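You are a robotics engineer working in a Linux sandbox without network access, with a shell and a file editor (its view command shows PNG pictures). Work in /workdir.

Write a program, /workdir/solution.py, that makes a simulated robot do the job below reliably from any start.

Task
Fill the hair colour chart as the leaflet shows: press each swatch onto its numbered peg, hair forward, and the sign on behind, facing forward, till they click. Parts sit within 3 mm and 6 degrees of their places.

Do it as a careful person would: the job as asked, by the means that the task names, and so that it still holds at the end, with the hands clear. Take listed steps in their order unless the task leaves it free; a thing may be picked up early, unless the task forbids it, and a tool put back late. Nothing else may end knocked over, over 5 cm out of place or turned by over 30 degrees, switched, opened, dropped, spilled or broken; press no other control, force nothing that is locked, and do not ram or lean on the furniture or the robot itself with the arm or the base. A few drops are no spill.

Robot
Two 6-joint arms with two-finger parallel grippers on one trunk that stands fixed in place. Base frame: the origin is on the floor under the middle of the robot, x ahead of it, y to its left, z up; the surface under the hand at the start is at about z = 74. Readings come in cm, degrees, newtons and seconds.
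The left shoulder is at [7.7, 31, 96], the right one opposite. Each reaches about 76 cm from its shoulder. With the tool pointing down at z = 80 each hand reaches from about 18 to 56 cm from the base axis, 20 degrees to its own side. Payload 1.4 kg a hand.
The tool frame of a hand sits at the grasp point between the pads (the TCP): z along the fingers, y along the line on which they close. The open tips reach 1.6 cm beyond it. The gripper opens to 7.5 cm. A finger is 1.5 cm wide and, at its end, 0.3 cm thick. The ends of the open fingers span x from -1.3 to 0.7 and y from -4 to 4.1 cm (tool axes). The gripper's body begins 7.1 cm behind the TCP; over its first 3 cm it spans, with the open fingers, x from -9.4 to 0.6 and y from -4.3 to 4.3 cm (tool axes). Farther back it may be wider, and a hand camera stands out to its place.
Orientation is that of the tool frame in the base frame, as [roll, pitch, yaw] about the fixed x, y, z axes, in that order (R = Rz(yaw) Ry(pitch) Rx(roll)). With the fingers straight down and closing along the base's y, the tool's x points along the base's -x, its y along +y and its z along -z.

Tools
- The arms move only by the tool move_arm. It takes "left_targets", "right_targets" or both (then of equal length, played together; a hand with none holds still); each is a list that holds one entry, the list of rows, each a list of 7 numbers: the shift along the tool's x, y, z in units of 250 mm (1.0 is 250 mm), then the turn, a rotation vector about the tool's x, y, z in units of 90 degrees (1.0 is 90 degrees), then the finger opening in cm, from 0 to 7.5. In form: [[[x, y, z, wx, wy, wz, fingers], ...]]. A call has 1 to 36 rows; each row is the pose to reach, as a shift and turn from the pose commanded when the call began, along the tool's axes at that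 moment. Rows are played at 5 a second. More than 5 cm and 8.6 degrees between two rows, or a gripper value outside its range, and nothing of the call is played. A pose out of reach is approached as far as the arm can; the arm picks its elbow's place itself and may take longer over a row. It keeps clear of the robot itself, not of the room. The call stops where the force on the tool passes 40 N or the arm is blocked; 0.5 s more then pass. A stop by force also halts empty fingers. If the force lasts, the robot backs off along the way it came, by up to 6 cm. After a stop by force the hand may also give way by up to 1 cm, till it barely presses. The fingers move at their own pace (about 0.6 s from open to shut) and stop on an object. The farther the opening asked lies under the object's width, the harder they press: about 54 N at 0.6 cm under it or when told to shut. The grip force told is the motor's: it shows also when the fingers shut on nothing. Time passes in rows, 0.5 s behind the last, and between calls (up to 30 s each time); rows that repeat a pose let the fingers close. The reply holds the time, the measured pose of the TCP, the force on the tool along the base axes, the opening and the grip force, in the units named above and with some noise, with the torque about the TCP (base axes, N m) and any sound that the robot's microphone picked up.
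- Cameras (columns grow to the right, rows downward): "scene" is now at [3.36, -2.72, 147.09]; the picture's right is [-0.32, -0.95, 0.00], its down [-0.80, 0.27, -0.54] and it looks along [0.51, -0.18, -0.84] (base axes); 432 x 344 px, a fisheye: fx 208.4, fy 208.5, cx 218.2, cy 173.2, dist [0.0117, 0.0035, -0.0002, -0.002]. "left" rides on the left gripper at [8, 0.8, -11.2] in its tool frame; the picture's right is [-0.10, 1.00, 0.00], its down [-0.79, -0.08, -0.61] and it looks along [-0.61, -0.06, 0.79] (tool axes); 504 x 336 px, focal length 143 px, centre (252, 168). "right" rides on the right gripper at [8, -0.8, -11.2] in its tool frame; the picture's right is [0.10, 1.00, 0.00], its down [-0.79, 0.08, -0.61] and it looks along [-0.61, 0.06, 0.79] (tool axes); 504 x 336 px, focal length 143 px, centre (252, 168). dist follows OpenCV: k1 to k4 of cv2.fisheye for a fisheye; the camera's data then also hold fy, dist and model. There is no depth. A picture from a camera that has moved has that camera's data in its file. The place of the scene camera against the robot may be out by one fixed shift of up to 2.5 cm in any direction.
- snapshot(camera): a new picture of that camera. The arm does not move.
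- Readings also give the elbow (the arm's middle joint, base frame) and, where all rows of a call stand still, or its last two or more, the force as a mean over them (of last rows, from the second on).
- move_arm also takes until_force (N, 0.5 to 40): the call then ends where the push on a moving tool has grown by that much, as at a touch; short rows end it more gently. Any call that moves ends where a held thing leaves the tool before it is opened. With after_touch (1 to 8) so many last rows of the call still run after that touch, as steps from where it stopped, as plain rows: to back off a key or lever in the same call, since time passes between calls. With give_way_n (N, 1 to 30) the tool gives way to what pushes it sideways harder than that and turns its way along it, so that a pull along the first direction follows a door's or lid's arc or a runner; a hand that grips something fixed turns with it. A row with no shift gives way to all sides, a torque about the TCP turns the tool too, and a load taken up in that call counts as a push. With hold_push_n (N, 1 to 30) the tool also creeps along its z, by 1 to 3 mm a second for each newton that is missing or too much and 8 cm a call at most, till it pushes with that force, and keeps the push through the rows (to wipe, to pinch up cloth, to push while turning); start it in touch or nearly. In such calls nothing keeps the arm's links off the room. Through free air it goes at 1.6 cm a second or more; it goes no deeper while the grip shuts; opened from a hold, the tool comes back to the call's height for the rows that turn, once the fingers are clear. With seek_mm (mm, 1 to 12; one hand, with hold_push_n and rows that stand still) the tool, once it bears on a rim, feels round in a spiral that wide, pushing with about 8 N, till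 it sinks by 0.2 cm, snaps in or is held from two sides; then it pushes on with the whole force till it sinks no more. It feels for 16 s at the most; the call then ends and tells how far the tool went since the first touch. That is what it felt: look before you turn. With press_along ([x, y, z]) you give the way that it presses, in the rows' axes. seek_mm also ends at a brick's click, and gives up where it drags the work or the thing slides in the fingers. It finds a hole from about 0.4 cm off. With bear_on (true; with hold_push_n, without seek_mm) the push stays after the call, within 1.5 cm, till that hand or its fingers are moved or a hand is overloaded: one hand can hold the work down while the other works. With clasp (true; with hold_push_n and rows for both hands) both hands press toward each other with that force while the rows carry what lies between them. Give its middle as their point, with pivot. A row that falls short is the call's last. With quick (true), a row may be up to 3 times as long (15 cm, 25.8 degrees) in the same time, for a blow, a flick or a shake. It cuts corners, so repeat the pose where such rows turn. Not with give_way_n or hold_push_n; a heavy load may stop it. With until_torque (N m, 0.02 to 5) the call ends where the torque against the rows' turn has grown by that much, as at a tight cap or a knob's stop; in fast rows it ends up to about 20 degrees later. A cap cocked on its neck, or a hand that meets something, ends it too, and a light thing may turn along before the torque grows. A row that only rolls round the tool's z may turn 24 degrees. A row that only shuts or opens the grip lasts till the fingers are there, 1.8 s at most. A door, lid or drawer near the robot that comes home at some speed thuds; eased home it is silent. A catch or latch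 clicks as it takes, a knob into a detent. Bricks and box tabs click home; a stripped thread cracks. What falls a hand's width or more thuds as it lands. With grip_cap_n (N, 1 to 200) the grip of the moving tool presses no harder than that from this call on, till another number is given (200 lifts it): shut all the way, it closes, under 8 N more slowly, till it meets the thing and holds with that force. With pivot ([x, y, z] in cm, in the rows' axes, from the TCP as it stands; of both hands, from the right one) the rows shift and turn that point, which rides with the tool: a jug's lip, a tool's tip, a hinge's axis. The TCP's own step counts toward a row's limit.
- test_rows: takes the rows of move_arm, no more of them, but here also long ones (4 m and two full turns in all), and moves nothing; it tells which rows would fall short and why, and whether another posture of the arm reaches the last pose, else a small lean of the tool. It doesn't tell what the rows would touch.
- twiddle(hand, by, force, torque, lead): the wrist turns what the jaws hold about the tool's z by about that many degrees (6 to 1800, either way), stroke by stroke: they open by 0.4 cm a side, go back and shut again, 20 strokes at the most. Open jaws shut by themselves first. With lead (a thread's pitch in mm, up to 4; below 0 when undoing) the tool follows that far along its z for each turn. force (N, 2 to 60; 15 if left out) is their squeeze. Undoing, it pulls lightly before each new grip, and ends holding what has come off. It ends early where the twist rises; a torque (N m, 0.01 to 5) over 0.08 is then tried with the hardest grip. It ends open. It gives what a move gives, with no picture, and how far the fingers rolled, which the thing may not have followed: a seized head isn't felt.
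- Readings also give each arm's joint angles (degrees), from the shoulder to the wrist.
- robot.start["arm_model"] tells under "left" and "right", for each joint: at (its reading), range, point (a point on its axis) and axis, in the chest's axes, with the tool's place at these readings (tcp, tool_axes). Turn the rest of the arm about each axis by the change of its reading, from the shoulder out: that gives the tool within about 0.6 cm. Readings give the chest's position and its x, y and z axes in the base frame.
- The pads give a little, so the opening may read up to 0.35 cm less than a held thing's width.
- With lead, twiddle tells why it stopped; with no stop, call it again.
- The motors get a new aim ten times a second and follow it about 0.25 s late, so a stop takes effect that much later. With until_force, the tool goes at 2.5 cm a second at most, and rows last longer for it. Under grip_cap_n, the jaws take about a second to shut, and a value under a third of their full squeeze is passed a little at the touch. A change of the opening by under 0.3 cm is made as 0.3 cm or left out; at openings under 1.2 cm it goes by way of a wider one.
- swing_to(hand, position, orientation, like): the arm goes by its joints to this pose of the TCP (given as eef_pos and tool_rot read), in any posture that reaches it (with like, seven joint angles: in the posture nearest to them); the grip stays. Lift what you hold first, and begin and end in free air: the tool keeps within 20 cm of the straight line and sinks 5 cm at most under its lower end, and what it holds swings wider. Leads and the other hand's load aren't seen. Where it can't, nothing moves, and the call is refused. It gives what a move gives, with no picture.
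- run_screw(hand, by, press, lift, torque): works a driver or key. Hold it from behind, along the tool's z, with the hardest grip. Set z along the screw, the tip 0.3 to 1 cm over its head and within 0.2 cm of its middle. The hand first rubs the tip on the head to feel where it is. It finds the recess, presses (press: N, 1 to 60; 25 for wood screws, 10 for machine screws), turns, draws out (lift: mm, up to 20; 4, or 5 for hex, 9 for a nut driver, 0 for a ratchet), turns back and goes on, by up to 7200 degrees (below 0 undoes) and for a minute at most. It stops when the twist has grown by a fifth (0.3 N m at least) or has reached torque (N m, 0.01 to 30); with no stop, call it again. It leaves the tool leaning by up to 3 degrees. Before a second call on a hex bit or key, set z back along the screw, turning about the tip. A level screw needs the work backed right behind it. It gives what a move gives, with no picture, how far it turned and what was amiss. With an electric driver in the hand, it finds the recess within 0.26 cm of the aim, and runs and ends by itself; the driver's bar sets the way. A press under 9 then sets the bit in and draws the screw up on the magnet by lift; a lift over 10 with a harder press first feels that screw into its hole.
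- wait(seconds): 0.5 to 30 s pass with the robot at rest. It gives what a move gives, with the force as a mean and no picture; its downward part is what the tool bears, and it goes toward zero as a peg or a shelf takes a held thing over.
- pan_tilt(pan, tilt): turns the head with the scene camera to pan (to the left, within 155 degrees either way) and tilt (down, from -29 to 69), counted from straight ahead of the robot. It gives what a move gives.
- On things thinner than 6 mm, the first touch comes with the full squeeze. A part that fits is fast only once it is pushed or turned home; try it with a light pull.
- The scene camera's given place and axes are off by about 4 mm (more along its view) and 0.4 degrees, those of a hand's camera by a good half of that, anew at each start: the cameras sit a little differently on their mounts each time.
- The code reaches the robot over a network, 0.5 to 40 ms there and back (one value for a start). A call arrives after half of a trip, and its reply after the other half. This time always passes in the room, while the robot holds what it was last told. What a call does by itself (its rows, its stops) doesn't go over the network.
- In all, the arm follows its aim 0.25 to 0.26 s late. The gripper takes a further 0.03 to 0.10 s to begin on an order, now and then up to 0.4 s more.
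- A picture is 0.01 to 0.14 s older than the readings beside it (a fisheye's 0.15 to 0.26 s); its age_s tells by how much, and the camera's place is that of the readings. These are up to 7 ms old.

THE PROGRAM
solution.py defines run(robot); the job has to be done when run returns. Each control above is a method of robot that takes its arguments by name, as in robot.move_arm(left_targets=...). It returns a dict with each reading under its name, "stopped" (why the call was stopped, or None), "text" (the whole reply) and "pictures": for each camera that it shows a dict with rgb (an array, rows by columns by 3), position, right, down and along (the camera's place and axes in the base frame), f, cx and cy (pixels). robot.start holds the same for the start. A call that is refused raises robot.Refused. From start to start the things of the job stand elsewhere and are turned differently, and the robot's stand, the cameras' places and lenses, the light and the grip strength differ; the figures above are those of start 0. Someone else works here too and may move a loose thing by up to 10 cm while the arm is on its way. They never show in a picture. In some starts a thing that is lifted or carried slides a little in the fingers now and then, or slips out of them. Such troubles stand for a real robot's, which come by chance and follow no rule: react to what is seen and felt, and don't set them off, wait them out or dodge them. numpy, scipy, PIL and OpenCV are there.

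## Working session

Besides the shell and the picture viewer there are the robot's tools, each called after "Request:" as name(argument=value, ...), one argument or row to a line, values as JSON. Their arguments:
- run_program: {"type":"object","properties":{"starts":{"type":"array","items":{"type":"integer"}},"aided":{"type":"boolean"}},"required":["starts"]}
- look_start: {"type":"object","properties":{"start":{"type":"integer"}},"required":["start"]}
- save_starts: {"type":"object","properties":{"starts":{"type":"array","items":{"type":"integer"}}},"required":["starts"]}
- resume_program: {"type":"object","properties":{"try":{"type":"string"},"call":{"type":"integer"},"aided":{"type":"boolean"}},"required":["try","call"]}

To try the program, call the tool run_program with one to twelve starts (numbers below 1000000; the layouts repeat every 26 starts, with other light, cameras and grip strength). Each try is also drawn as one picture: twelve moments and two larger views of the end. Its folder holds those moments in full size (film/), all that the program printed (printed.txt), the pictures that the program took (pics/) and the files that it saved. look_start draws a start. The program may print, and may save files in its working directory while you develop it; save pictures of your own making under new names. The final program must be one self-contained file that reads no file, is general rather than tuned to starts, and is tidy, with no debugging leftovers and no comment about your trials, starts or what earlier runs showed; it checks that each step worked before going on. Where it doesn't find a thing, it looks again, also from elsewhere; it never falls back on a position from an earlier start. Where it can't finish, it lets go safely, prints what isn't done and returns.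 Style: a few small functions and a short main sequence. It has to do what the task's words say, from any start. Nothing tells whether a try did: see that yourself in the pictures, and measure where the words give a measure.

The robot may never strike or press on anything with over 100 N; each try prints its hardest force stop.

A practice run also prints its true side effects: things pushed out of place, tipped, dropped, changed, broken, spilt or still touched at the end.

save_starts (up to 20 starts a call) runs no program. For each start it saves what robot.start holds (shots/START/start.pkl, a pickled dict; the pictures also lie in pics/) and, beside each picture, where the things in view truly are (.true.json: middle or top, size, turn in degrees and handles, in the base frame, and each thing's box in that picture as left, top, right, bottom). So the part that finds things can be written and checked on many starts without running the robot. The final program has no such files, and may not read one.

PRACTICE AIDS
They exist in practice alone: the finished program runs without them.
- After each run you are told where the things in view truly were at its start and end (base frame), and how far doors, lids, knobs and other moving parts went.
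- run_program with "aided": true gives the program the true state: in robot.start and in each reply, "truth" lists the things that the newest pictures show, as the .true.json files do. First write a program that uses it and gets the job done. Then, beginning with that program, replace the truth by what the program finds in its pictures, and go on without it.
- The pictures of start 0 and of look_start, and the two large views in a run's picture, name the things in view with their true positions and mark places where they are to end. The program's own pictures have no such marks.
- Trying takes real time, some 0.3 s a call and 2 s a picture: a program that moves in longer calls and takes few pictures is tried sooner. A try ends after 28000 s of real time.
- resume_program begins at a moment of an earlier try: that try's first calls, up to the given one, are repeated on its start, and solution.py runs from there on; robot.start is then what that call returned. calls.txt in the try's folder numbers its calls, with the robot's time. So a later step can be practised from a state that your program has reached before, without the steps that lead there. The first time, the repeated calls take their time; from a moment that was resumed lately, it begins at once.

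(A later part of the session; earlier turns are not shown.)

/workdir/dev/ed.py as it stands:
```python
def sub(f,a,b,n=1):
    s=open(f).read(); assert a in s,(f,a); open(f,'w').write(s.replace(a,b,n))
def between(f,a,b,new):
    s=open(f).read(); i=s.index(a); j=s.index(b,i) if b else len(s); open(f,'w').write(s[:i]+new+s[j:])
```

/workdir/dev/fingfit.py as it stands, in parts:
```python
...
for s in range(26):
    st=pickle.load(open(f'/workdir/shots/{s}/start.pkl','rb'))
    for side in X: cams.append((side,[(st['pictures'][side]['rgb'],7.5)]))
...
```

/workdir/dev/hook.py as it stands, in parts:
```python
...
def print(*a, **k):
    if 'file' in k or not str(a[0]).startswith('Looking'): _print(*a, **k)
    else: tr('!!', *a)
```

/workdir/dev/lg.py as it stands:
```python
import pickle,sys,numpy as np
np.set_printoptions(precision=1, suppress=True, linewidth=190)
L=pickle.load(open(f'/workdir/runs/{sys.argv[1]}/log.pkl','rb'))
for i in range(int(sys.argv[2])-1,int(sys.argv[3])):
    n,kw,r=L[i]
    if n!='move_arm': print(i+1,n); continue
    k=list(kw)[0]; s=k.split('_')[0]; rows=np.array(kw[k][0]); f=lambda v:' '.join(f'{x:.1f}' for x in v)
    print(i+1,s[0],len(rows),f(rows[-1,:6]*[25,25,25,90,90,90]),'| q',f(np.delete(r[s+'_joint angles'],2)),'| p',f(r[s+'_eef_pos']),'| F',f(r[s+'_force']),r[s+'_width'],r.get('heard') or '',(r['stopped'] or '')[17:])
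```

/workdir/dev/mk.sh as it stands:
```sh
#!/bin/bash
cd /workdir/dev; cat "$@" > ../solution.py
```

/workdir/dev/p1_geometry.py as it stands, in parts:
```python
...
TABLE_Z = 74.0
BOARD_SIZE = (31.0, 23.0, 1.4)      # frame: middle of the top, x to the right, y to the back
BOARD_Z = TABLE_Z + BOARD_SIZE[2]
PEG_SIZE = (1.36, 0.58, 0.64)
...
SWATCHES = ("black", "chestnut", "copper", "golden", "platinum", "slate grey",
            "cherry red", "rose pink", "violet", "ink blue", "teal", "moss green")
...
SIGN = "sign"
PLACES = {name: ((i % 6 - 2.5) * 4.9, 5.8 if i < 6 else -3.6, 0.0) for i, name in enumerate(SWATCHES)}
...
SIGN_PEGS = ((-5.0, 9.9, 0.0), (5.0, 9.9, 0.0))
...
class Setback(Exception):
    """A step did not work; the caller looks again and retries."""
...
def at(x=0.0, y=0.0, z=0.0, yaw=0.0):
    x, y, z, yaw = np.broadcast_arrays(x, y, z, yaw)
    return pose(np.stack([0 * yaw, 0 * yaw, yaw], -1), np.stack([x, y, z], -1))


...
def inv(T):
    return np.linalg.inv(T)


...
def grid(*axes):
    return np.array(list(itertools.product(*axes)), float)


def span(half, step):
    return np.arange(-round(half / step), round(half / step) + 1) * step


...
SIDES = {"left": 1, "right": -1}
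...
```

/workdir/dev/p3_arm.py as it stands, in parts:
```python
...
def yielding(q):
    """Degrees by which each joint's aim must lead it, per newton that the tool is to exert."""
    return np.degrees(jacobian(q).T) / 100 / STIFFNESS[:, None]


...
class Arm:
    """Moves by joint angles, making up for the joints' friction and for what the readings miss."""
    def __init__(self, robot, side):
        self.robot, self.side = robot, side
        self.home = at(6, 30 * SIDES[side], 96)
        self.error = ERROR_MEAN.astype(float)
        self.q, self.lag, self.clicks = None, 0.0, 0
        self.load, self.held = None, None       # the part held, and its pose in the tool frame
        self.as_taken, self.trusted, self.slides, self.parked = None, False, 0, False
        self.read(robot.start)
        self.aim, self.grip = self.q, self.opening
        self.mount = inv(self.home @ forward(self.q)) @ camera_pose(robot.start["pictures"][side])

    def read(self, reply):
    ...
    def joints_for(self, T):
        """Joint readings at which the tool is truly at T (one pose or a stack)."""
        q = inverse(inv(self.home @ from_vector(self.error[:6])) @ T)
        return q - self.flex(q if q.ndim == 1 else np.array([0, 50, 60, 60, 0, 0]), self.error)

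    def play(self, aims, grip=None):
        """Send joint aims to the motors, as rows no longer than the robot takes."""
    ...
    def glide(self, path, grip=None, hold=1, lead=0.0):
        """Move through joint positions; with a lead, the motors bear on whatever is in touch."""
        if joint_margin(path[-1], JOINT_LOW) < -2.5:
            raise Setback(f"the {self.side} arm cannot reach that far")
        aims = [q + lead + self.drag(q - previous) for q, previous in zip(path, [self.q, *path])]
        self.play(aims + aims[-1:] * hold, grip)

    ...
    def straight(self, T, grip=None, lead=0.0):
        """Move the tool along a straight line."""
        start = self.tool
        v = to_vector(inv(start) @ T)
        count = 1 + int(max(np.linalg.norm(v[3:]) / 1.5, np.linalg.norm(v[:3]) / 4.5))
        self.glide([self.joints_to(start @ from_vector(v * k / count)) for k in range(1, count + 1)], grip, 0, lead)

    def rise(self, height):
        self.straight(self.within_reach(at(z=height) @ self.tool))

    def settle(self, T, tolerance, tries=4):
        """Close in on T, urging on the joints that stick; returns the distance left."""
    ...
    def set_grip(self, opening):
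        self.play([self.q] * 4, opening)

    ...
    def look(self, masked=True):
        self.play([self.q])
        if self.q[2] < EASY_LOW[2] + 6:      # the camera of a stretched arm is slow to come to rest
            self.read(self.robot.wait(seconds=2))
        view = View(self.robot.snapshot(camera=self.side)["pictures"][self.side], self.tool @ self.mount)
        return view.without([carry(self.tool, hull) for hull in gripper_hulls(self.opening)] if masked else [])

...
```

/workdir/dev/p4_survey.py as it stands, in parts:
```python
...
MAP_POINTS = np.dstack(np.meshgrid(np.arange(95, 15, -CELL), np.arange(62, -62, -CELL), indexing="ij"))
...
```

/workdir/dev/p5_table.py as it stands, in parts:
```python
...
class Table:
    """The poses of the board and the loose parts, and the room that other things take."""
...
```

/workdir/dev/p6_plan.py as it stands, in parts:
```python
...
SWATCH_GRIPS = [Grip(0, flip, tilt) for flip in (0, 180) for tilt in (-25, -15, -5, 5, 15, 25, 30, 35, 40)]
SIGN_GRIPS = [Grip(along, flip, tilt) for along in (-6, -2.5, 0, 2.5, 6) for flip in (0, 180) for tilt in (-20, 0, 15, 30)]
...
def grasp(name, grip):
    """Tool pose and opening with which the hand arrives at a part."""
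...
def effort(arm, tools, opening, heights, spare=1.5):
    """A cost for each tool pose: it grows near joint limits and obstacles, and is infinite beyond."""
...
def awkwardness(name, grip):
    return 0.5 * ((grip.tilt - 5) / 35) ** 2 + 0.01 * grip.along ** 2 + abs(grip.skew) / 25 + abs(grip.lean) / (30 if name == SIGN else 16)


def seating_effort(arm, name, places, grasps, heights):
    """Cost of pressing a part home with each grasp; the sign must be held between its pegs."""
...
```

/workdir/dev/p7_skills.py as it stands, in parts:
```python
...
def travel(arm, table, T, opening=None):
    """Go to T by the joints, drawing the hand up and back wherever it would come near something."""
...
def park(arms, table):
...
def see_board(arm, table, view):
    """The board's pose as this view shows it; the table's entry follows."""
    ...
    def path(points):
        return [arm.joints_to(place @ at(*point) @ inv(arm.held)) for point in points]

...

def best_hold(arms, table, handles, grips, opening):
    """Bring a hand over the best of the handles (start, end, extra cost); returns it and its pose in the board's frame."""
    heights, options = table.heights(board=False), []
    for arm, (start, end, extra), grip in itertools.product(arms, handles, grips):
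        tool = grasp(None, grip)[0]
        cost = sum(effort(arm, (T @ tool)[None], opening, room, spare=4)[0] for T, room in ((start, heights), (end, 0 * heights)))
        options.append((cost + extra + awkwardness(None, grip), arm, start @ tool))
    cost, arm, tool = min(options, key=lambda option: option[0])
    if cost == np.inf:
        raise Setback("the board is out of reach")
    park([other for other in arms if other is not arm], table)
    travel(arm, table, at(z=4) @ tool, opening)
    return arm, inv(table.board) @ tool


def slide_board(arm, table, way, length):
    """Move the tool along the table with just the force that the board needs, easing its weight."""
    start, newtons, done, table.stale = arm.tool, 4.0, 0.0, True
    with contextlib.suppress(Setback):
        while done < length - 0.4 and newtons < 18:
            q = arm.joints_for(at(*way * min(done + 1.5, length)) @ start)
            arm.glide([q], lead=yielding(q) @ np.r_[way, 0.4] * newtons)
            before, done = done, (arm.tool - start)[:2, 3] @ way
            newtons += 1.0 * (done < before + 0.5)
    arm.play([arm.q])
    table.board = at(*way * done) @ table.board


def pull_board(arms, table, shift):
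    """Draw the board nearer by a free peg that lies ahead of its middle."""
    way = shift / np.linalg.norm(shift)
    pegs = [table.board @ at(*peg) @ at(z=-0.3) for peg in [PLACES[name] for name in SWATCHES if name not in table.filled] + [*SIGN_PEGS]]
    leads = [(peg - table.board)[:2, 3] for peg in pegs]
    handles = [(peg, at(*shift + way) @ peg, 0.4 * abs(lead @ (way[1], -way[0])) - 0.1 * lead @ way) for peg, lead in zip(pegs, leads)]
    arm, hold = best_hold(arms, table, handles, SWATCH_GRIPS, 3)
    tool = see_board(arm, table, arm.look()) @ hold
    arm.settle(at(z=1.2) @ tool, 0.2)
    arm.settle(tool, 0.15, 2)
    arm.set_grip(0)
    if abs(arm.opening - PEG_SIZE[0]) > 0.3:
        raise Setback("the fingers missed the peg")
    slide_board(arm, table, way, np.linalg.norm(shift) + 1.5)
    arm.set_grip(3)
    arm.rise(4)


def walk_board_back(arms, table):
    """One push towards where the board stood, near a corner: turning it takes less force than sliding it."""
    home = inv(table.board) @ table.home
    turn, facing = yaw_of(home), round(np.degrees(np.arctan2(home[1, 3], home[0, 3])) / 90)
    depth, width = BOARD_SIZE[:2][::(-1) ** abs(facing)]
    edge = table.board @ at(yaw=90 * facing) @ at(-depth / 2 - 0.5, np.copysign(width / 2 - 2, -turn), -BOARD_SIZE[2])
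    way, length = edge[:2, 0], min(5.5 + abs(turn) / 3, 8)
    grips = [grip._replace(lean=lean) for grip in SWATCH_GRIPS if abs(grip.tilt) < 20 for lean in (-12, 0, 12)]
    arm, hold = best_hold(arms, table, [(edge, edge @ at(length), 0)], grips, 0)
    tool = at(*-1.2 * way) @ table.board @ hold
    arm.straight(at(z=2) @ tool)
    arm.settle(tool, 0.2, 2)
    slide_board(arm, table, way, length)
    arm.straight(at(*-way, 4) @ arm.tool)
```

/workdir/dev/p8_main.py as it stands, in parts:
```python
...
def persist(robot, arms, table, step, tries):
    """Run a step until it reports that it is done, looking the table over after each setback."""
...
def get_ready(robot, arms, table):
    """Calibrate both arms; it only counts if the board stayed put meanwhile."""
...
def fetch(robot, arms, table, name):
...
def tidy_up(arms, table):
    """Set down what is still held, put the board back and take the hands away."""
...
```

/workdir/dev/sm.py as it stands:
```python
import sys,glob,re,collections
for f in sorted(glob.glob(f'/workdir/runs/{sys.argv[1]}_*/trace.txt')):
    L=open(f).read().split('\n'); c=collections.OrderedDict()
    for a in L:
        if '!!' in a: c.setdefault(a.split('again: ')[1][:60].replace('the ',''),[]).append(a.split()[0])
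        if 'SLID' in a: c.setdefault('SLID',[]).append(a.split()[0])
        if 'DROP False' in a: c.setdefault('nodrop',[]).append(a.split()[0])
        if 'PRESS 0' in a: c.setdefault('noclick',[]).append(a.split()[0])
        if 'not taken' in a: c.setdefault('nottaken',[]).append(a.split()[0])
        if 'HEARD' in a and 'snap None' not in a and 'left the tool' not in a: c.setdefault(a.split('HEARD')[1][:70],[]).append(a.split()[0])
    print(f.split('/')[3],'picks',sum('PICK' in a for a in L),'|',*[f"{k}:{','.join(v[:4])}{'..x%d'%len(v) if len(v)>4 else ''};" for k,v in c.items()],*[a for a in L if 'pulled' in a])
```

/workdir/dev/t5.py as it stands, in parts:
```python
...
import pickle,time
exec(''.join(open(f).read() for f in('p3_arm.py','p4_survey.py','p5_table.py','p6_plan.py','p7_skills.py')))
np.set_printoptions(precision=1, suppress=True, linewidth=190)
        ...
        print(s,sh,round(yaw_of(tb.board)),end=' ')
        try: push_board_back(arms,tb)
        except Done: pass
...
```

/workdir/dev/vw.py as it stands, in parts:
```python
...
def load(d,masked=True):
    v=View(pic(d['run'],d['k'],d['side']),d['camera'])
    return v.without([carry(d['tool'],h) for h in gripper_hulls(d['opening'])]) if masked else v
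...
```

```bash
cd /workdir/dev; python3 lg.py 020_start0 76 100; sed -n 1,12p ../runs/020_start0/trace.txt
```

```text
76 pan_tilt
77 wait
78 snapshot
79 r 35 18.0 35.7 13.6 -10.3 -5.3 -149.4 | q 32.7 28.7 106.8 40.1 85.6 -69.5 | p 38.2 -12.7 81.5 | F -0.4 -1.0 1.1 3.04  
80 r 1 0.4 -0.0 -0.4 0.3 0.2 0.6 | q 32.5 28.7 106.8 40.1 85.7 -69.5 | p 38.3 -12.8 81.6 | F -0.3 0.2 0.6 3.04  
81 snapshot
82 r 2 -0.1 0.6 3.4 -1.1 -0.4 -0.3 | q 32.8 32.2 108.7 34.9 85.5 -69.5 | p 38.1 -12.6 78.8 | F 0.5 -0.3 1.4 3.04  
83 r 1 -0.5 -0.6 -0.2 0.8 -0.6 -0.1 | q 33.1 32.6 108.6 34.3 85.3 -69.3 | p 38.2 -12.3 78.6 | F 1.1 1.0 0.1 3.04  
84 r 1 0.7 0.6 1.4 -0.8 0.6 -0.1 | q 33.1 34.2 109.3 32.1 85.2 -69.7 | p 38.1 -12.3 77.4 | F -0.9 0.1 2.1 3.04  
85 r 1 -0.3 -0.6 -1.1 1.3 -0.3 0.5 | q 33.0 34.0 109.3 32.8 85.0 -69.4 | p 37.9 -12.4 77.4 | F 0.3 0.0 -1.8 3.04  
86 r 4 0.2 0.3 0.6 -0.9 0.3 -0.1 | q 33.0 34.1 109.3 32.3 85.2 -69.5 | p 38.1 -12.4 77.4 | F -0.8 -0.4 -0.9 1.39  
87 r 3 1.2 4.4 -0.2 -5.5 2.0 1.5 | q 33.4 31.8 113.3 28.0 85.3 -69.1 | p 37.8 -12.4 77.5 | F 8.5 1.5 -0.4 1.39  
88 r 2 0.4 1.4 0.1 -2.5 0.6 0.6 | q 33.4 31.2 114.3 27.0 85.2 -69.2 | p 37.7 -12.4 77.5 | F 9.3 4.3 -0.2 1.39  
89 r 2 0.3 0.8 0.1 -1.5 0.8 0.3 | q 33.4 31.2 114.4 26.8 85.2 -69.2 | p 37.6 -12.4 77.5 | F 9.3 4.8 -0.4 1.39  
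90 r 2 0.3 0.8 0.1 -1.6 0.6 0.4 | q 33.4 31.0 114.8 26.9 85.1 -69.1 | p 37.4 -12.5 77.4 | F 9.3 5.3 -0.6 1.39  
91 r 2 0.4 0.9 0.1 -1.5 0.9 0.4 | q 33.5 30.6 115.5 27.3 84.9 -69.1 | p 36.9 -12.6 77.4 | F 9.8 4.3 0.2 1.39  
92 r 2 0.1 0.5 0.1 -0.0 0.0 0.0 | q 33.6 29.6 117.2 26.8 84.8 -68.9 | p 36.3 -13.0 77.4 | F 8.1 3.8 -0.4 1.39  
93 r 2 0.2 0.7 0.1 -0.0 0.0 0.0 | q 33.7 28.4 119.3 25.8 84.7 -68.8 | p 35.6 -13.3 77.4 | F 9.9 4.5 -0.9 1.39  
94 r 2 0.2 0.7 0.1 -0.0 0.0 0.0 | q 33.9 27.2 121.2 25.1 84.6 -68.4 | p 34.9 -13.6 77.4 | F 8.9 4.1 0.8 1.39  
95 r 2 0.2 0.8 0.2 -0.0 0.0 0.0 | q 34.2 26.1 123.1 24.2 84.7 -68.0 | p 34.2 -13.8 77.3 | F 9.5 5.2 0.1 1.39  
96 r 2 0.2 0.7 0.1 -0.0 0.0 0.0 | q 34.5 24.8 125.2 23.4 84.8 -67.7 | p 33.5 -14.2 77.3 | F 9.0 3.6 -0.6 1.39  
97 r 2 0.2 0.9 0.2 -0.0 0.0 0.0 | q 34.9 23.6 127.2 22.7 84.8 -67.4 | p 32.8 -14.4 77.4 | F 8.9 4.8 0.5 1.39  
98 r 2 0.2 0.7 0.1 -0.0 0.0 0.0 | q 35.1 22.5 128.9 22.2 84.8 -67.2 | p 32.1 -14.8 77.4 | F 9.5 5.2 -0.3 1.39  
99 r 2 0.2 0.7 0.1 -0.0 0.0 0.0 | q 35.3 21.3 130.8 21.5 84.8 -66.9 | p 31.4 -15.1 77.4 | F 9.9 5.1 -0.4 1.39  
100 r 2 0.2 0.7 0.1 -0.0 0.0 0.0 | q 35.7 20.1 132.9 20.6 84.9 -66.4 | p 30.6 -15.4 77.3 | F 10.0 4.3 -0.6 1.39  
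7 survey [49.04 -6.02] 14 missing [] off ['black']
39 calib left [-0.02  0.02 -0.    0.12  0.44 -0.3  -0.51 -0.21 -0.7   1.5  -1.32 -4.11  0.02  0.04  0.35  0.18]
73 calib right [-0.2  -0.34 -0.    0.76  0.42 -0.46 -0.28 -0.29 -0.38  3.12 -0.58 -2.36  0.04  0.05  0.3   0.18]
78 survey [49.05 -6.01] 14 missing [] off ['black']
78 BOARD pulled [0. 0.] 0 [-7. -3.]
111 survey [40.91 -9.75] 13 missing [] off ['black']
111 PICK black left (0, 180, 5, 0, 0)
115  part share 1.00/30 [16.36 -0.13 -0.12  0.03]
119  part2 share 1.00/30 [0.66 0.06 0.03 0.  ]
125  held 2.54 [-0.01  0.   -0.   -0.   -0.06  0.06]
125 SEAT black
128   match 0.95 best 0.95 0
```

```bash
cd /workdir/dev; cat lay.py t_plan.py; cat > t11.py <<'EOF'
import sys; sys.path.insert(0,'.')
exec(''.join(open(f).read() for f in sorted(__import__('glob').glob('p[1-8]_*.py'))))
import pickle, json, glob
class R: pass
for s in range(26):
    r=R(); r.start=pickle.load(open(f'/workdir/shots/{s}/start.pkl','rb'))
    arms=[Arm(r,x) for x in SIDES]
    tr=json.load(open(glob.glob(f'/workdir/shots/{s}/pics/*scene*.true.json')[0]))
    tr=tr if isinstance(tr,list) else tr.get('things') or tr.get('truth')
    b=[t for t in tr if 'board' in t['name']][0]; B=at(*b['centre'][:2],BOARD_Z,b['yaw'])
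    shifts=grid(np.arange(0,-10,-.5),span(5,.5)); boards=at(*shifts.T)@B; bare=np.full(MAP_POINTS.shape[:2],TABLE_Z)
    E=[]
    for name in PLACES:
        grasps=np.array([grasp(name,g)[0] for g in (SIGN_GRIPS if name==SIGN else SWATCH_GRIPS)])
        E.append(np.hstack([seating_effort(a,name,boards@at(*PLACES[name]),grasps,bare) for a in arms]).min(1))
    E=np.array(E); n=np.linalg.norm(shifts,axis=1)
    print(s,np.round(b['centre'][:2]),round(b['yaw']),' '.join(f'{d}:{E[:,n<=d].max(0).min():.2f}' for d in (0,2,3,4,4.5,5,6,7,8)),list(PLACES)[E[:,n==0].argmax()])
EOF
python3 t11.py
```

```text
import json,glob,numpy as np,cv2,sys
exec(open('/workdir/dev/p1_geometry.py').read()+open('/workdir/dev/p2_vision.py').read())
def things(s):
    d={}
    for f in glob.glob(f'/workdir/shots/{s}/pics/*.true.json'):
        for t in json.load(open(f))['things']: d[t['name']]=t
    return d
def layout(s):
    L={}
    for n,t in things(s).items():
        T=at(*t['centre'],t['yaw'])
        if 'board' in n: L['board']=T@at(0,0,.3)
        elif 'sign' in n: L[SIGN]=T@at(0,0,-3.4); L['sign_t']=t
        elif 'swatch' in n: L[n.replace(' hair swatch','')]=T@at(0,2.82,-.9)
        else: L[n]=t
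    return L
if __name__=='__main__':
    k=3.0; ims=[]
    for s in range(26):
        L=layout(s); im=np.full((int(70*k),int(110*k),3),255,np.uint8)
        P=lambda p:np.round(np.c_[(55-p[:,1])*k,(92-p[:,0])*k]).astype(np.int32)
        def poly(T,p,c,fill=True):
            h=cv2.convexHull(P(carry(T,p))); (cv2.fillConvexPoly(im,h,c) if fill else cv2.polylines(im,[h],True,c))
        for sg in(1,-1):
            for r in(50,62): cv2.circle(im,tuple(map(int,P(np.array([[6,30*sg]]))[0])),int(r*k),(200,220,200))
        poly(L['board'],corners((0,0,0),BOARD_SIZE),(0,0,0),False)
        for n in SWATCHES:
            poly(L['board']@at(*PLACES[n]),corners((0,0,0),PEG_SIZE),(0,0,0))
            if n in L: poly(L[n],hair_hull(n),(120,180,250)); poly(L[n],corners((0,0,0),CLIP_SIZE),(0,0,200))
        poly(L['board']@at(*PLACES[SIGN]),corners((0,0,0),SIGN_FOOT),(200,0,200),False)
        if SIGN in L: poly(L[SIGN],corners((0,0,0),SIGN_FOOT),(200,0,200))
        cv2.putText(im,f'{s} n={len(L)}',(3,12),0,.45,(0,0,0)); ims.append(im)
    ims+=[ims[0]*0]*4
    cv2.imwrite('/tmp/a.png',np.vstack([np.hstack(ims[i:i+5]) for i in range(0,30,5)]))
from lay import *
import pickle,time
exec(''.join(open(f).read() for f in('p3_arm.py','p4_survey.py','p5_table.py','p6_plan.py')))
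np.set_printoptions(precision=2, suppress=True, linewidth=190)
class R: start=pickle.load(open('../shots/2/start.pkl','rb'))
arms=[Arm(R,s) for s in SIDES]
for s in map(int,sys.argv[1:]):
    L=layout(s); t=time.time(); tb=Table(); tb.board=L['board']; tb.parts={n:L[n] for n in PLACES}
    sh=board_shift(arms,tb,PLACES); tb.board=at(*sh)@tb.board; out=[]
    for n in PLACES:
        o=n[:3]+':'
        try:
            for k in range(4):
                r=Route(arms,tb,n); arm,g=r.first_grasp(tb.parts[n]); arm.held=inv(grasp(n,g._replace(lean=0,skew=0))[0]); spot=r.next_spot(arm)
                o+=f'{arm.side[0].upper()}{g.tilt}'+(f'l{g.lean}' if g.lean else '')+(f's{g.skew}' if g.skew else '')+(f'a{g.along}' if g.along else '')
                if spot is None: break
                tb.parts[n]=spot
        except Setback as e: o+='!!!'
        out.append(o); del tb.parts[n]; tb.filled.append(n)
    print(s,round(time.time()-t),sh,' '.join(out))
0 [49. -6.] 15 0:inf 2:inf 3:inf 4:inf 4.5:inf 5:inf 6:2.00 7:1.35 8:1.26 slate grey
1 [53. -6.] -87 0:inf 2:inf 3:inf 4:inf 4.5:inf 5:inf 6:inf 7:0.80 8:0.21 sign
2 [51. -1.] -90 0:inf 2:inf 3:inf 4:inf 4.5:inf 5:inf 6:0.51 7:0.33 8:0.27 sign
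3 [49. -1.] -9 0:inf 2:inf 3:inf 4:inf 4.5:inf 5:inf 6:1.59 7:1.16 8:0.82 platinum
4 [39. -0.] 83 0:0.00 2:0.00 3:0.00 4:0.00 4.5:0.00 5:0.00 6:0.00 7:0.00 8:0.00 black
5 [41.  2.] 173 0:0.21 2:0.15 3:0.09 4:0.04 4.5:0.04 5:0.04 6:0.04 7:0.04 8:0.04 cherry red
6 [49.  0.] -91 0:inf 2:inf 3:0.92 4:0.60 4.5:0.52 5:0.40 6:0.27 7:0.26 8:0.26 sign
7 [45. -0.] 94 0:0.04 2:0.04 3:0.00 4:0.00 4.5:0.00 5:0.00 6:0.00 7:0.00 8:0.00 rose pink
8 [52. -5.] -90 0:inf 2:inf 3:inf 4:inf 4.5:inf 5:inf 6:0.61 7:0.20 8:0.20 sign
9 [42. -5.] -10 0:0.77 2:0.34 3:0.20 4:0.20 4.5:0.17 5:0.04 6:0.04 7:0.04 8:0.04 slate grey
10 [46. 11.] -17 0:inf 2:inf 3:inf 4:inf 4.5:0.50 5:0.24 6:0.00 7:0.00 8:0.00 slate grey
11 [43. -2.] 175 0:1.19 2:0.59 3:0.42 4:0.20 4.5:0.20 5:0.20 6:0.06 7:0.04 8:0.04 cherry red
12 [44.  7.] 169 0:inf 2:0.76 3:0.20 4:0.20 4.5:0.10 5:0.04 6:0.04 7:0.04 8:0.04 cherry red
13 [44. -2.] -91 0:0.37 2:0.34 3:0.12 4:0.04 4.5:0.04 5:0.04 6:0.04 7:0.00 8:0.00 sign
14 [51. -2.] -92 0:inf 2:inf 3:inf 4:0.95 4.5:0.68 5:0.56 6:0.44 7:0.31 8:0.31 sign
15 [54.  4.] -88 0:inf 2:inf 3:inf 4:inf 4.5:inf 5:inf 6:inf 7:0.44 8:0.26 sign
16 [38. -5.] -178 0:0.20 2:0.04 3:0.04 4:0.04 4.5:0.04 5:0.04 6:0.04 7:0.04 8:0.04 cherry red
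17 [44.  2.] -10 0:inf 2:0.77 3:0.25 4:0.20 4.5:0.04 5:0.04 6:0.04 7:0.04 8:0.04 slate grey
18 [ 42. -11.] -175 0:0.16 2:0.04 3:0.04 4:0.00 4.5:0.00 5:0.00 6:0.00 7:0.00 8:0.00 cherry red
19 [39. -1.] 172 0:0.40 2:0.20 3:0.17 4:0.09 4.5:0.06 5:0.04 6:0.04 7:0.04 8:0.04 cherry red
20 [49.  9.] -88 0:inf 2:0.21 3:0.20 4:0.20 4.5:0.14 5:0.10 6:0.04 7:0.04 8:0.04 sign
21 [53.  4.] 19 0:inf 2:inf 3:inf 4:inf 4.5:inf 5:1.99 6:1.38 7:1.12 8:0.81 slate grey
22 [49. -1.] -90 0:inf 2:inf 3:0.93 4:0.54 4.5:0.48 5:0.37 6:0.25 7:0.25 8:0.22 sign
23 [45. 13.] -7 0:inf 2:0.20 3:0.04 4:0.00 4.5:0.00 5:0.00 6:0.00 7:0.00 8:0.00 slate grey
24 [41.  1.] -168 0:0.86 2:0.18 3:0.04 4:0.04 4.5:0.04 5:0.04 6:0.04 7:0.04 8:0.04 black
25 [47.  0.] -18 0:inf 2:1.83 3:1.33 4:1.14 4.5:0.92 5:0.87 6:0.59 7:0.47 8:0.24 slate grey
```

```bash
cd /workdir/dev; cat ed.py; cat > /tmp/e.py <<'EOF'
import sys; sys.path.insert(0,'/workdir/dev')
from ed import *
f='p7_skills.py'
sub(f,'def slide_board(arm, table, way, length):','def slide_board(arm, table, way, length, lift):')
sub(f,'np.r_[way, 0.4] * newtons','np.r_[way, lift] * newtons')
sub(f,'np.linalg.norm(shift) + 1.5)','np.linalg.norm(shift) + 1.0, 0.4)')
sub(f,'slide_board(arm, table, way, length)\n','slide_board(arm, table, way, length, 0.8)\n')
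EOF
python3 /tmp/e.py; cat > ex10.py <<'EOF'
def run(robot):
    arms, table = [Arm(robot, side) for side in SIDES], Table()
    persist(robot, arms, table, lambda: get_ready(robot, arms, table), 4)
    persist(robot, arms, table, lambda: fetch(robot, arms, table, 'black') or True, 1)
    persist(robot, arms, table, lambda: tidy_up(arms, table), 5)
EOF
./mk.sh p[1-8]_*.py ex10.py hook.py
```

```text
def sub(f,a,b,n=1):
    s=open(f).read(); assert a in s,(f,a); open(f,'w').write(s.replace(a,b,n))
def between(f,a,b,new):
    s=open(f).read(); i=s.index(a); j=s.index(b,i) if b else len(s); open(f,'w').write(s[:i]+new+s[j:])
```

Request:
run_program(
  starts=[0,21],
  aided=true,
)

```text
start 0: the program ran to its end; ended at 318 s after 184 calls; force stops 0; side effects: none; picture: runs/021_start0/film.png
truly, at the start (base frame, cm): colour chart board middle [49.4, -6.2, 75.1], turned 15.0 degrees; rose pink hair swatch middle [45.7, 15.9, 74.9], turned -103.0 degrees; copper hair swatch middle [50.9, 22.2, 74.9], turned -86.0 degrees; teal hair swatch middle [47.9, 31.5, 74.9], turned -97.0 degrees; platinum hair swatch middle [58.0, 14.1, 74.9], turned -108.0 degrees; cherry red hair swatch middle [67.3, 17.4, 74.9], turned -98.0 degrees; black hair swatch middle [57.7, 34.0, 74.9], turned 21.0 degrees; moss green hair swatch middle [42.1, -26.5, 74.9], turned -58.0 degrees; golden hair swatch middle [52.0, -30.0, 74.9], turned -102.0 degrees; violet hair swatch middle [44.7, -38.5, 74.9], turned -165.0 degrees; chestnut hair swatch middle [66.0, -26.3, 74.9], turned -56.0 degrees; ink blue hair swatch middle [61.4, -34.0, 74.9], turned -101.0 degrees; slate grey hair swatch middle [52.9, -39.9, 74.9], turned -13.0 degrees; hair colour sign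 middle [74.6, -33.9, 77.4], turned -99.0 degrees
truly, at the end (base frame, cm): colour chart board middle [47.0, -8.3, 75.1], turned 16.0 degrees; rose pink hair swatch middle [45.7, 15.9, 74.9], turned -103.0 degrees; copper hair swatch middle [50.9, 22.2, 74.9], turned -86.0 degrees; teal hair swatch middle [47.9, 31.5, 74.9], turned -97.0 degrees; platinum hair swatch middle [58.0, 14.1, 74.9], turned -108.0 degrees; cherry red hair swatch middle [67.3, 17.4, 74.9], turned -98.0 degrees; black hair swatch middle [57.7, 34.0, 74.9], turned 21.0 degrees; moss green hair swatch middle [42.1, -26.5, 74.9], turned -58.0 degrees; golden hair swatch middle [52.0, -30.0, 74.9], turned -102.0 degrees; violet hair swatch middle [44.7, -38.5, 74.9], turned -165.0 degrees; chestnut hair swatch middle [66.0, -26.3, 74.9], turned -56.0 degrees; ink blue hair swatch middle [61.4, -34.0, 74.9], turned -101.0 degrees; slate grey hair swatch middle [52.9, -39.9, 74.9], turned -13.0 degrees; hair colour sign middle [74.6, -33.9, 77.4], turned -99.0 degrees

start 21: the program ran to its end; ended at 346 s after 199 calls; force stops 0; side effects: none; picture: runs/021_start21/film.png
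truly, at the start (base frame, cm): colour chart board middle [53.2, 4.1, 75.1], turned 19.0 degrees; rose pink hair swatch middle [52.0, 27.8, 74.9], turned 87.0 degrees; copper hair swatch middle [51.9, 32.8, 74.9], turned -90.0 degrees; teal hair swatch middle [39.0, 34.2, 74.9], turned -71.0 degrees; platinum hair swatch middle [67.3, 24.3, 74.9], turned -100.0 degrees; cherry red hair swatch middle [63.2, 33.3, 74.9], turned -88.0 degrees; black hair swatch middle [52.5, 44.3, 74.9], turned -69.0 degrees; moss green hair swatch middle [51.6, -17.2, 74.9], turned -91.0 degrees; golden hair swatch middle [45.7, -22.5, 74.9], turned -104.0 degrees; violet hair swatch middle [48.1, -31.3, 74.9], turned -62.0 degrees; chestnut hair swatch middle [61.1, -15.7, 74.9], turned -92.0 degrees; ink blue hair swatch middle [62.6, -22.4, 74.9], turned 67.0 degrees; slate grey hair swatch middle [57.8, -32.5, 74.9], turned -72.0 degrees; hair colour sign middle [77.5, -14.1, 77.4], turned -105.0 degrees
truly, at the end (base frame, cm): colour chart board middle [46.8, 6.8, 75.1], turned 18.0 degrees; rose pink hair swatch middle [52.0, 27.8, 74.9], turned 87.0 degrees; copper hair swatch middle [51.9, 32.8, 74.9], turned -90.0 degrees; teal hair swatch middle [39.0, 34.2, 74.9], turned -71.0 degrees; platinum hair swatch middle [67.3, 24.3, 74.9], turned -100.0 degrees; cherry red hair swatch middle [63.2, 33.3, 74.9], turned -88.0 degrees; black hair swatch middle [52.5, 44.3, 74.9], turned -69.0 degrees; golden hair swatch middle [45.7, -22.5, 74.9], turned -104.0 degrees; violet hair swatch middle [48.1, -31.3, 74.9], turned -62.0 degrees; chestnut hair swatch middle [61.1, -15.7, 74.9], turned -92.0 degrees; hair colour sign middle [77.5, -14.1, 77.4], turned -105.0 degrees
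```

```bash
cd /workdir/dev; python3 sm.py 021; python3 lg.py 021_start0 112 132;  grep -v calib ../runs/021_start21/trace.txt; python3 lg.py 021_start21 112 130
```

```text
021_start0 picks 0 |  None stopped in row 2 (right hand): the arm was blocked (hand on some:121,177; 78 BOARD pulled [ 0. -0.] 0 [-7. -3.] 110 BOARD pulled [-7.1 -3.3] -1 128 BOARD pulled [-5.5 -2.9] 3 148 BOARD pulled [-4.5 -2.6] 0 166 BOARD pulled [-3.8 -2.4] -2
021_start21 picks 0 | 7.51 is not a number from 0 to 7.5:0; 84 BOARD pulled [ 0. -0.] 0 [-9.  2.] 117 BOARD pulled [-9.1  1.8] 0 135 BOARD pulled [-8.4  2. ] 1 151 BOARD pulled [-8.   2.2] 0 168 BOARD pulled [-7.1  2.6] -2 186 BOARD pulled [-6.8  2.6] -2
112 r 2 0.1 1.6 2.1 -0.6 -0.1 0.5 | q 26.5 8.5 145.7 22.2 85.5 -74.5 | p 27.3 -22.6 78.3 | F -0.4 -1.5 1.6 0.0  
113 r 2 0.3 0.1 1.9 0.0 0.1 -0.4 | q 26.3 13.0 147.0 16.4 85.4 -74.8 | p 27.4 -22.7 76.4 | F 0.2 0.9 2.1 0.0  
114 r 3 -0.6 -6.2 -1.4 9.0 -0.5 -1.3 | q 25.9 14.7 143.6 17.3 85.8 -75.6 | p 29.0 -22.2 76.7 | F -6.5 -0.5 -1.2 0.0  
115 r 2 -0.0 -1.7 0.3 0.0 -0.2 -0.0 | q 25.3 17.4 139.7 22.0 85.3 -75.7 | p 29.1 -22.2 76.6 | F -10.1 -1.4 0.7 0.0  
116 r 2 -0.0 -1.6 -0.3 3.1 0.3 -0.4 | q 25.1 17.6 139.2 22.6 85.2 -75.8 | p 29.2 -22.2 76.6 | F -10.0 -0.5 0.4 0.0  
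117 r 2 -0.1 -1.2 -0.2 2.2 -0.1 -0.3 | q 24.8 17.6 139.1 22.7 84.8 -76.0 | p 29.3 -22.3 76.7 | F -9.9 -0.2 1.6 0.0  
118 r 2 -0.1 -1.2 -0.2 2.2 -0.1 -0.3 | q 24.7 17.6 138.7 22.9 85.3 -76.1 | p 29.6 -22.4 76.8 | F -11.8 -1.9 4.2 0.0  
119 r 2 -0.1 -1.4 -0.2 2.3 -0.1 -0.3 | q 24.5 17.6 137.6 23.4 86.3 -76.4 | p 30.3 -22.4 77.1 | F -12.8 -3.9 0.3 0.0  
120 r 2 -0.1 -0.6 0.2 -0.1 -0.5 -0.0 | q 24.5 18.5 136.4 24.1 86.2 -76.7 | p 30.7 -22.2 77.1 | F -12.1 -3.7 0.3 0.0  
121 r 2 -0.1 -1.6 -0.1 2.3 -0.1 -0.3 | q 24.3 19.4 135.1 26.4 85.7 -76.7 | p 30.4 -22.4 77.1 | F -0.2 0.8 0.1 0.0  (right hand): the arm was blocked (hand on something outside); the commanded pose is now the measured one
122 r 1 0.0 -0.0 0.0 -0.0 0.0 0.0 | q 24.3 19.4 135.1 24.4 85.8 -76.7 | p 31.1 -22.0 77.0 | F -0.3 0.5 0.2 0.0  
123 r 3 -0.8 -0.0 -4.3 2.6 -0.6 -0.4 | q 24.9 10.5 134.5 31.2 85.9 -76.4 | p 31.2 -21.7 81.0 | F 0.8 -0.6 -1.0 0.0  
124 r 35 24.4 11.3 -17.0 9.5 2.5 148.6 | q -46.8 5.4 104.3 66.8 88.4 0.1 | p 24.6 -49.1 95.4 | F 1.0 0.4 -1.5 0.0  
125 swing_to
126 pan_tilt
127 wait
128 snapshot
129 l 36 34.3 -40.6 16.5 -2.9 5.8 118.1 | q 62.1 51.2 73.0 59.9 89.5 -14.5 | p 25.7 -5.1 80.1 | F -2.2 4.0 0.2 0.0  
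130 l 1 0.0 0.0 0.0 0.0 -0.0 0.0 | q 62.1 51.2 73.0 59.9 89.5 -14.5 | p 25.7 -5.1 80.1 | F -1.5 3.4 0.8 0.0  
131 l 2 0.2 -1.4 2.5 0.3 0.8 -0.2 | q 63.6 52.8 75.2 56.2 89.4 -13.1 | p 24.5 -5.5 77.9 | F 0.9 -1.6 0.3 0.0  
132 l 2 -0.1 0.1 2.0 -0.2 0.1 -0.0 | q 63.6 54.9 76.3 53.0 89.4 -13.1 | p 24.5 -5.4 75.9 | F -1.1 -0.5 1.0 0.0  
0 !! Looking again: 7.51 is not a number from 0 to 7.5
10 survey [52.37  2.92] 19 missing [] off []
84 survey [52.37  2.92] 19 missing [] off []
84 BOARD pulled [ 0. -0.] 0 [-9.  2.]
117 survey [43.29  4.73] 19 missing [] off []
117 BOARD pulled [-9.1  1.8] 0
135 survey [43.95  4.91] 21 missing [] off []
135 BOARD pulled [-8.4  2. ] 1
151 survey [44.36  5.12] 20 missing [] off []
151 BOARD pulled [-8.   2.2] 0
168 survey [45.32  5.48] 17 missing [] off []
168 BOARD pulled [-7.1  2.6] -2
186 survey [45.6   5.56] 18 missing [] off []
186 BOARD pulled [-6.8  2.6] -2
112 l 3 -0.6 0.3 -4.5 -0.2 -0.6 -0.2 | q 43.8 26.6 111.0 38.0 87.4 -24.9 | p 30.4 8.2 81.2 | F -0.2 0.1 -2.1 2.96  
113 l 34 38.4 9.8 -18.7 -4.5 4.4 -115.7 | q -44.6 10.9 97.2 73.7 89.7 1.6 | p 25.4 48.8 96.2 | F -0.1 -0.8 -1.1 2.96  
114 swing_to
115 pan_tilt
116 wait
117 snapshot
118 l 36 35.8 -44.1 17.3 3.7 -2.2 115.8 | q 55.5 56.3 60.9 58.7 87.4 -13.4 | p 32.2 -7.7 80.5 | F 1.1 -1.2 -0.1 0.0  
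119 l 2 0.1 -0.2 0.1 0.1 0.3 -0.0 | q 55.7 56.3 61.2 58.3 87.3 -13.4 | p 32.1 -7.8 80.3 | F -0.3 0.3 0.8 0.0  
120 l 2 0.7 -1.3 2.5 -0.1 1.0 -0.3 | q 57.2 57.2 64.5 54.9 87.6 -12.1 | p 30.7 -8.0 78.3 | F -2.4 3.8 0.0 0.0  
121 l 2 0.1 -0.0 2.0 0.4 -0.1 0.1 | q 57.2 59.1 65.1 52.3 87.4 -12.1 | p 30.8 -8.1 76.5 | F 0.5 -0.5 1.9 0.0  
122 l 3 -0.9 4.4 -1.8 -4.3 -2.0 -0.4 | q 55.3 59.8 62.8 53.8 87.8 -13.8 | p 32.5 -7.5 76.9 | F -7.1 3.0 -1.3 0.0  
123 l 2 -0.1 1.7 0.0 -0.1 -0.1 0.0 | q 54.5 61.3 59.9 56.4 85.7 -14.8 | p 32.6 -7.5 76.9 | F -8.8 2.1 -1.0 0.0  
124 l 2 0.1 1.0 0.0 -1.7 -0.2 -0.1 | q 54.2 61.4 59.7 56.5 85.2 -14.9 | p 32.7 -7.5 76.9 | F -8.1 -3.0 0.0 0.0  
125 l 2 -0.2 0.7 -0.3 -1.2 -0.5 -0.2 | q 54.1 61.4 59.6 56.5 85.3 -15.0 | p 32.8 -7.5 76.9 | F -10.2 -1.8 -1.0 0.0  
126 l 2 -0.2 0.8 -0.3 -1.2 -0.5 -0.2 | q 53.8 61.3 59.1 56.5 85.4 -15.4 | p 33.2 -7.5 77.1 | F -7.6 -7.0 -0.1 0.0  
127 l 2 -0.2 1.1 -0.3 -1.3 -0.5 -0.2 | q 53.2 61.4 58.7 56.5 85.4 -15.8 | p 33.8 -7.4 77.3 | F -7.5 -5.4 -0.7 0.0  
128 l 2 -0.6 0.8 -0.3 -0.4 -1.0 -0.1 | q 48.6 61.3 56.4 53.6 94.0 -18.4 | p 40.4 -5.2 78.4 | F 0.3 1.3 -1.0 0.0  
129 l 1 0.8 -0.3 0.6 1.4 1.4 -1.2 | q 48.7 61.3 56.3 53.7 94.0 -18.4 | p 40.3 -5.2 78.3 | F -2.0 1.6 -0.5 0.0  
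130 l 3 -0.9 -0.6 -5.0 -0.4 -0.8 0.0 | q 49.8 57.6 54.3 59.4 94.0 -17.6 | p 39.3 -5.6 82.3 | F -1.0 0.7 -1.9 0.0  
```

```bash
cd /workdir/dev; cat > /tmp/e.py <<'EOF'
import sys; sys.path.insert(0,'/workdir/dev')
from ed import *
f='p7_skills.py'
between(f,'def best_hold(',None,'''def best_hold(arms, table, handles, grips, opening):
    """The arm and tool pose for the best of the handles (start, end, extra cost)."""
    heights, options = table.heights(board=False), []
    for arm, (start, end, extra), grip in itertools.product(arms, handles, grips):
        tool = grasp(None, grip)[0]
        cost = sum(effort(arm, (T @ tool)[None], opening, room, spare=4)[0] for T, room in ((start, heights), (end, 0 * heights)))
        options.append((cost + extra + awkwardness(None, grip), arm, start @ tool))
    cost, arm, tool = min(options, key=lambda option: option[0])
    if cost == np.inf:
        raise Setback("the board is out of reach")
    return arm, tool


def slide_board(arms, table, way, length, lift):
    """Move the tools along the table with just the force that the board needs, easing its weight."""
    starts, table.stale = [arm.tool for arm in arms], True
    newtons, done = 4.0, np.zeros(len(arms))
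    with contextlib.suppress(Setback):
        while done.mean() < length - 0.4 and newtons < 18:
            before = done
            for arm, start, ahead in zip(arms, starts, done - done.mean()):
                q = arm.joints_for(at(*way * min(before.mean() + 1.5, length)) @ start)
                arm.glide([q], lead=yielding(q) @ np.r_[way, lift] * (newtons - ahead))
            done = np.array([(arm.tool - start)[:2, 3] @ way for arm, start in zip(arms, starts)])
            newtons += 1.0 * (done.mean() < before.mean() + 0.5)
    for arm in arms:
        arm.play([arm.q])
    table.board = at(*way * done.mean()) @ table.board


def pull_board(arms, table, shift):
    """Draw the board nearer by a free peg that lies ahead of its middle."""
    way = shift / np.linalg.norm(shift)
    pegs = [table.board @ at(*peg) @ at(z=-0.3) for peg in [PLACES[name] for name in SWATCHES if name not in table.filled] + [*SIGN_PEGS]]
    leads = [(peg - table.board)[:2, 3] for peg in pegs]
    handles = [(peg, at(*shift + way) @ peg, 0.4 * abs(lead @ (way[1], -way[0])) - 0.1 * lead @ way) for peg, lead in zip(pegs, leads)]
    arm, tool = best_hold(arms, table, handles, SWATCH_GRIPS, 3)
    park([other for other in arms if other is not arm], table)
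    travel(arm, table, at(z=4) @ tool, 3)
    hold = inv(table.board) @ tool
    tool = see_board(arm, table, arm.look()) @ hold
    arm.settle(at(z=1.2) @ tool, 0.2)
    arm.settle(tool, 0.15, 2)
    arm.set_grip(0)
    if abs(arm.opening - PEG_SIZE[0]) > 0.3:
        raise Setback("the fingers missed the peg")
    slide_board([arm], table, way, np.linalg.norm(shift) + 1, 0.4)
    arm.set_grip(3)
    arm.rise(4)


def push_board_back(arms, table):
    """Push the board towards where it stood, with a hand at each end of its edge: one alone is too weak."""
    home = (inv(table.board) @ table.home)[:2, 3]
    facing = round(np.degrees(np.arctan2(home[1], home[0])) / 90)
    depth, width = BOARD_SIZE[:2][::(-1) ** abs(facing)]
    edge = table.board @ at(yaw=90 * facing) @ at(-depth / 2 - 0.5, 0, -BOARD_SIZE[2])
    way, length = edge[:2, 0], np.abs(home).max() + 1.5
    for arm in arms:
        side = SIDES[arm.side]
        end = edge @ at(y=side * (width / 2 - 2))
        grips = [grip._replace(lean=lean) for grip in SWATCH_GRIPS for lean in (-12, 0, 12)]
        leaning_apart = [grip for grip in grips if grasp(None, grip)[0][1, 2] * side < -0.2]
        tool = at(*-1.2 * way) @ best_hold([arm], table, [(end, end @ at(length), 0)], leaning_apart, 0)[1]
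        travel(arm, table, at(z=4) @ tool, 0)
        arm.straight(at(z=2) @ tool)
        if arm.settle(tool, 0.2, 2) > 0.8:
            raise Setback("the fingers do not get to the board's edge")
    slide_board(arms, table, way, length, 0.2)
    for arm in arms:
        arm.straight(at(*-way, 4) @ arm.tool)
''')
sub('p8_main.py','walk_board_back','push_board_back')
sub('hook.py','walk_board_back','push_board_back')
sub('p3_arm.py','self.aim, self.grip = self.q, self.opening','self.aim, self.grip = self.q, min(self.opening, 7.5)')
EOF
python3 /tmp/e.py; ./mk.sh p[1-8]_*.py ex10.py hook.py
```

```text
(no output)
```

Request:
run_program(
  starts=[0,21,15],
  aided=true,
)

```text
start 0: the program ran to its end; ended at 323 s after 193 calls; force stops 0; side effects: none; picture: runs/022_start0/film.png
truly, at the start (base frame, cm): colour chart board middle [49.4, -6.2, 75.1], turned 15.0 degrees; rose pink hair swatch middle [45.7, 15.9, 74.9], turned -103.0 degrees; copper hair swatch middle [50.9, 22.2, 74.9], turned -86.0 degrees; teal hair swatch middle [47.9, 31.5, 74.9], turned -97.0 degrees; platinum hair swatch middle [58.0, 14.1, 74.9], turned -108.0 degrees; cherry red hair swatch middle [67.3, 17.4, 74.9], turned -98.0 degrees; black hair swatch middle [57.7, 34.0, 74.9], turned 21.0 degrees; moss green hair swatch middle [42.1, -26.5, 74.9], turned -58.0 degrees; golden hair swatch middle [52.0, -30.0, 74.9], turned -102.0 degrees; violet hair swatch middle [44.7, -38.5, 74.9], turned -165.0 degrees; chestnut hair swatch middle [66.0, -26.3, 74.9], turned -56.0 degrees; ink blue hair swatch middle [61.4, -34.0, 74.9], turned -101.0 degrees; slate grey hair swatch middle [52.9, -39.9, 74.9], turned -13.0 degrees; hair colour sign middle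 [74.6, -33.9, 77.4], turned -99.0 degrees
truly, at the end (base frame, cm): colour chart board middle [47.9, -4.4, 75.1], turned 17.0 degrees; rose pink hair swatch middle [45.7, 15.9, 74.9], turned -103.0 degrees; copper hair swatch middle [50.9, 22.2, 74.9], turned -86.0 degrees; teal hair swatch middle [47.9, 31.5, 74.9], turned -97.0 degrees; platinum hair swatch middle [58.0, 14.1, 74.9], turned -108.0 degrees; cherry red hair swatch middle [67.3, 17.4, 74.9], turned -98.0 degrees; black hair swatch middle [57.7, 34.0, 74.9], turned 21.0 degrees; moss green hair swatch middle [42.1, -26.5, 74.9], turned -58.0 degrees; golden hair swatch middle [52.0, -30.0, 74.9], turned -102.0 degrees; violet hair swatch middle [44.7, -38.5, 74.9], turned -165.0 degrees; chestnut hair swatch middle [66.0, -26.3, 74.9], turned -56.0 degrees; ink blue hair swatch middle [61.4, -34.0, 74.9], turned -101.0 degrees; slate grey hair swatch middle [52.9, -39.9, 74.9], turned -13.0 degrees; hair colour sign middle [74.6, -33.9, 77.4], turned -99.0 degrees

start 21: the program ran to its end; ended at 273 s after 163 calls; force stops 0; side effects: none; picture: runs/022_start21/film.png
truly, at the start (base frame, cm): colour chart board middle [53.2, 4.1, 75.1], turned 19.0 degrees; rose pink hair swatch middle [52.0, 27.8, 74.9], turned 87.0 degrees; copper hair swatch middle [51.9, 32.8, 74.9], turned -90.0 degrees; teal hair swatch middle [39.0, 34.2, 74.9], turned -71.0 degrees; platinum hair swatch middle [67.3, 24.3, 74.9], turned -100.0 degrees; cherry red hair swatch middle [63.2, 33.3, 74.9], turned -88.0 degrees; black hair swatch middle [52.5, 44.3, 74.9], turned -69.0 degrees; moss green hair swatch middle [51.6, -17.2, 74.9], turned -91.0 degrees; golden hair swatch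 middle [45.7, -22.5, 74.9], turned -104.0 degrees; violet hair swatch middle [48.1, -31.3, 74.9], turned -62.0 degrees; chestnut hair swatch middle [61.1, -15.7, 74.9], turned -92.0 degrees; ink blue hair swatch middle [62.6, -22.4, 74.9], turned 67.0 degrees; slate grey hair swatch middle [57.8, -32.5, 74.9], turned -72.0 degrees; hair colour sign middle [77.5, -14.1, 77.4], turned -105.0 degrees
truly, at the end (base frame, cm): colour chart board middle [50.2, 7.9, 75.1], turned 19.0 degrees; rose pink hair swatch middle [52.0, 27.8, 74.9], turned 87.0 degrees; copper hair swatch middle [51.9, 32.8, 74.9], turned -90.0 degrees; teal hair swatch middle [39.0, 34.2, 74.9], turned -71.0 degrees; platinum hair swatch middle [67.3, 24.3, 74.9], turned -100.0 degrees; cherry red hair swatch middle [63.2, 33.3, 74.9], turned -88.0 degrees; black hair swatch middle [52.5, 44.3, 74.9], turned -69.0 degrees; moss green hair swatch middle [51.6, -17.2, 74.9], turned -91.0 degrees; golden hair swatch middle [45.7, -22.5, 74.9], turned -104.0 degrees; violet hair swatch middle [48.1, -31.3, 74.9], turned -62.0 degrees; chestnut hair swatch middle [61.1, -15.7, 74.9], turned -92.0 degrees; ink blue hair swatch middle [62.6, -22.4, 74.9], turned 67.0 degrees; slate grey hair swatch middle [57.8, -32.5, 74.9], turned -72.0 degrees; hair colour sign middle [77.5, -14.1, 77.4], turned -105.0 degrees

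start 15: the program ran to its end; ended at 248 s after 145 calls; force stops 0; side effects: none; picture: runs/022_start15/film.png
truly, at the start (base frame, cm): colour chart board middle [53.5, 4.0, 75.1], turned -88.0 degrees; rose pink hair swatch middle [44.3, 25.9, 74.9], turned -81.0 degrees; copper hair swatch middle [45.5, 31.0, 74.9], turned 91.0 degrees; teal hair swatch middle [39.7, 41.2, 74.9], turned -90.0 degrees; platinum hair swatch middle [54.7, 25.0, 74.9], turned -52.0 degrees; cherry red hair swatch middle [56.5, 32.9, 74.9], turned -100.0 degrees; black hair swatch middle [54.2, 44.2, 74.9], turned -75.0 degrees; moss green hair swatch middle [46.7, -16.5, 74.9], turned -82.0 degrees; golden hair swatch middle [36.2, -20.9, 74.9], turned -117.0 degrees; violet hair swatch middle [35.5, -31.8, 74.9], turned -76.0 degrees; chestnut hair swatch middle [60.9, -17.7, 74.9], turned -90.0 degrees; ink blue hair swatch middle [45.8, -23.3, 74.9], turned -66.0 degrees; slate grey hair swatch middle [60.6, -25.4, 74.9], turned -153.0 degrees; hair colour sign middle [74.0, -20.7, 77.4], turned -70.0 degrees
truly, at the end (base frame, cm): colour chart board middle [53.6, 6.6, 75.1], turned -87.0 degrees; rose pink hair swatch middle [44.3, 25.9, 74.9], turned -81.0 degrees; copper hair swatch middle [45.5, 31.0, 74.9], turned 91.0 degrees; teal hair swatch middle [39.7, 41.2, 74.9], turned -90.0 degrees; platinum hair swatch middle [54.7, 25.0, 74.9], turned -52.0 degrees; cherry red hair swatch middle [56.5, 32.9, 74.9], turned -100.0 degrees; black hair swatch middle [54.2, 44.2, 74.9], turned -75.0 degrees; moss green hair swatch middle [46.7, -16.5, 74.9], turned -82.0 degrees; golden hair swatch middle [36.2, -20.9, 74.9], turned -117.0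 degrees; violet hair swatch middle [35.5, -31.8, 74.9], turned -76.0 degrees; chestnut hair swatch middle [60.9, -17.7, 74.9], turned -90.0 degrees; ink blue hair swatch middle [45.8, -23.3, 74.9], turned -66.0 degrees; slate grey hair swatch middle [60.6, -25.4, 74.9], turned -153.0 degrees; hair colour sign middle [74.0, -20.7, 77.4], turned -70.0 degrees
```

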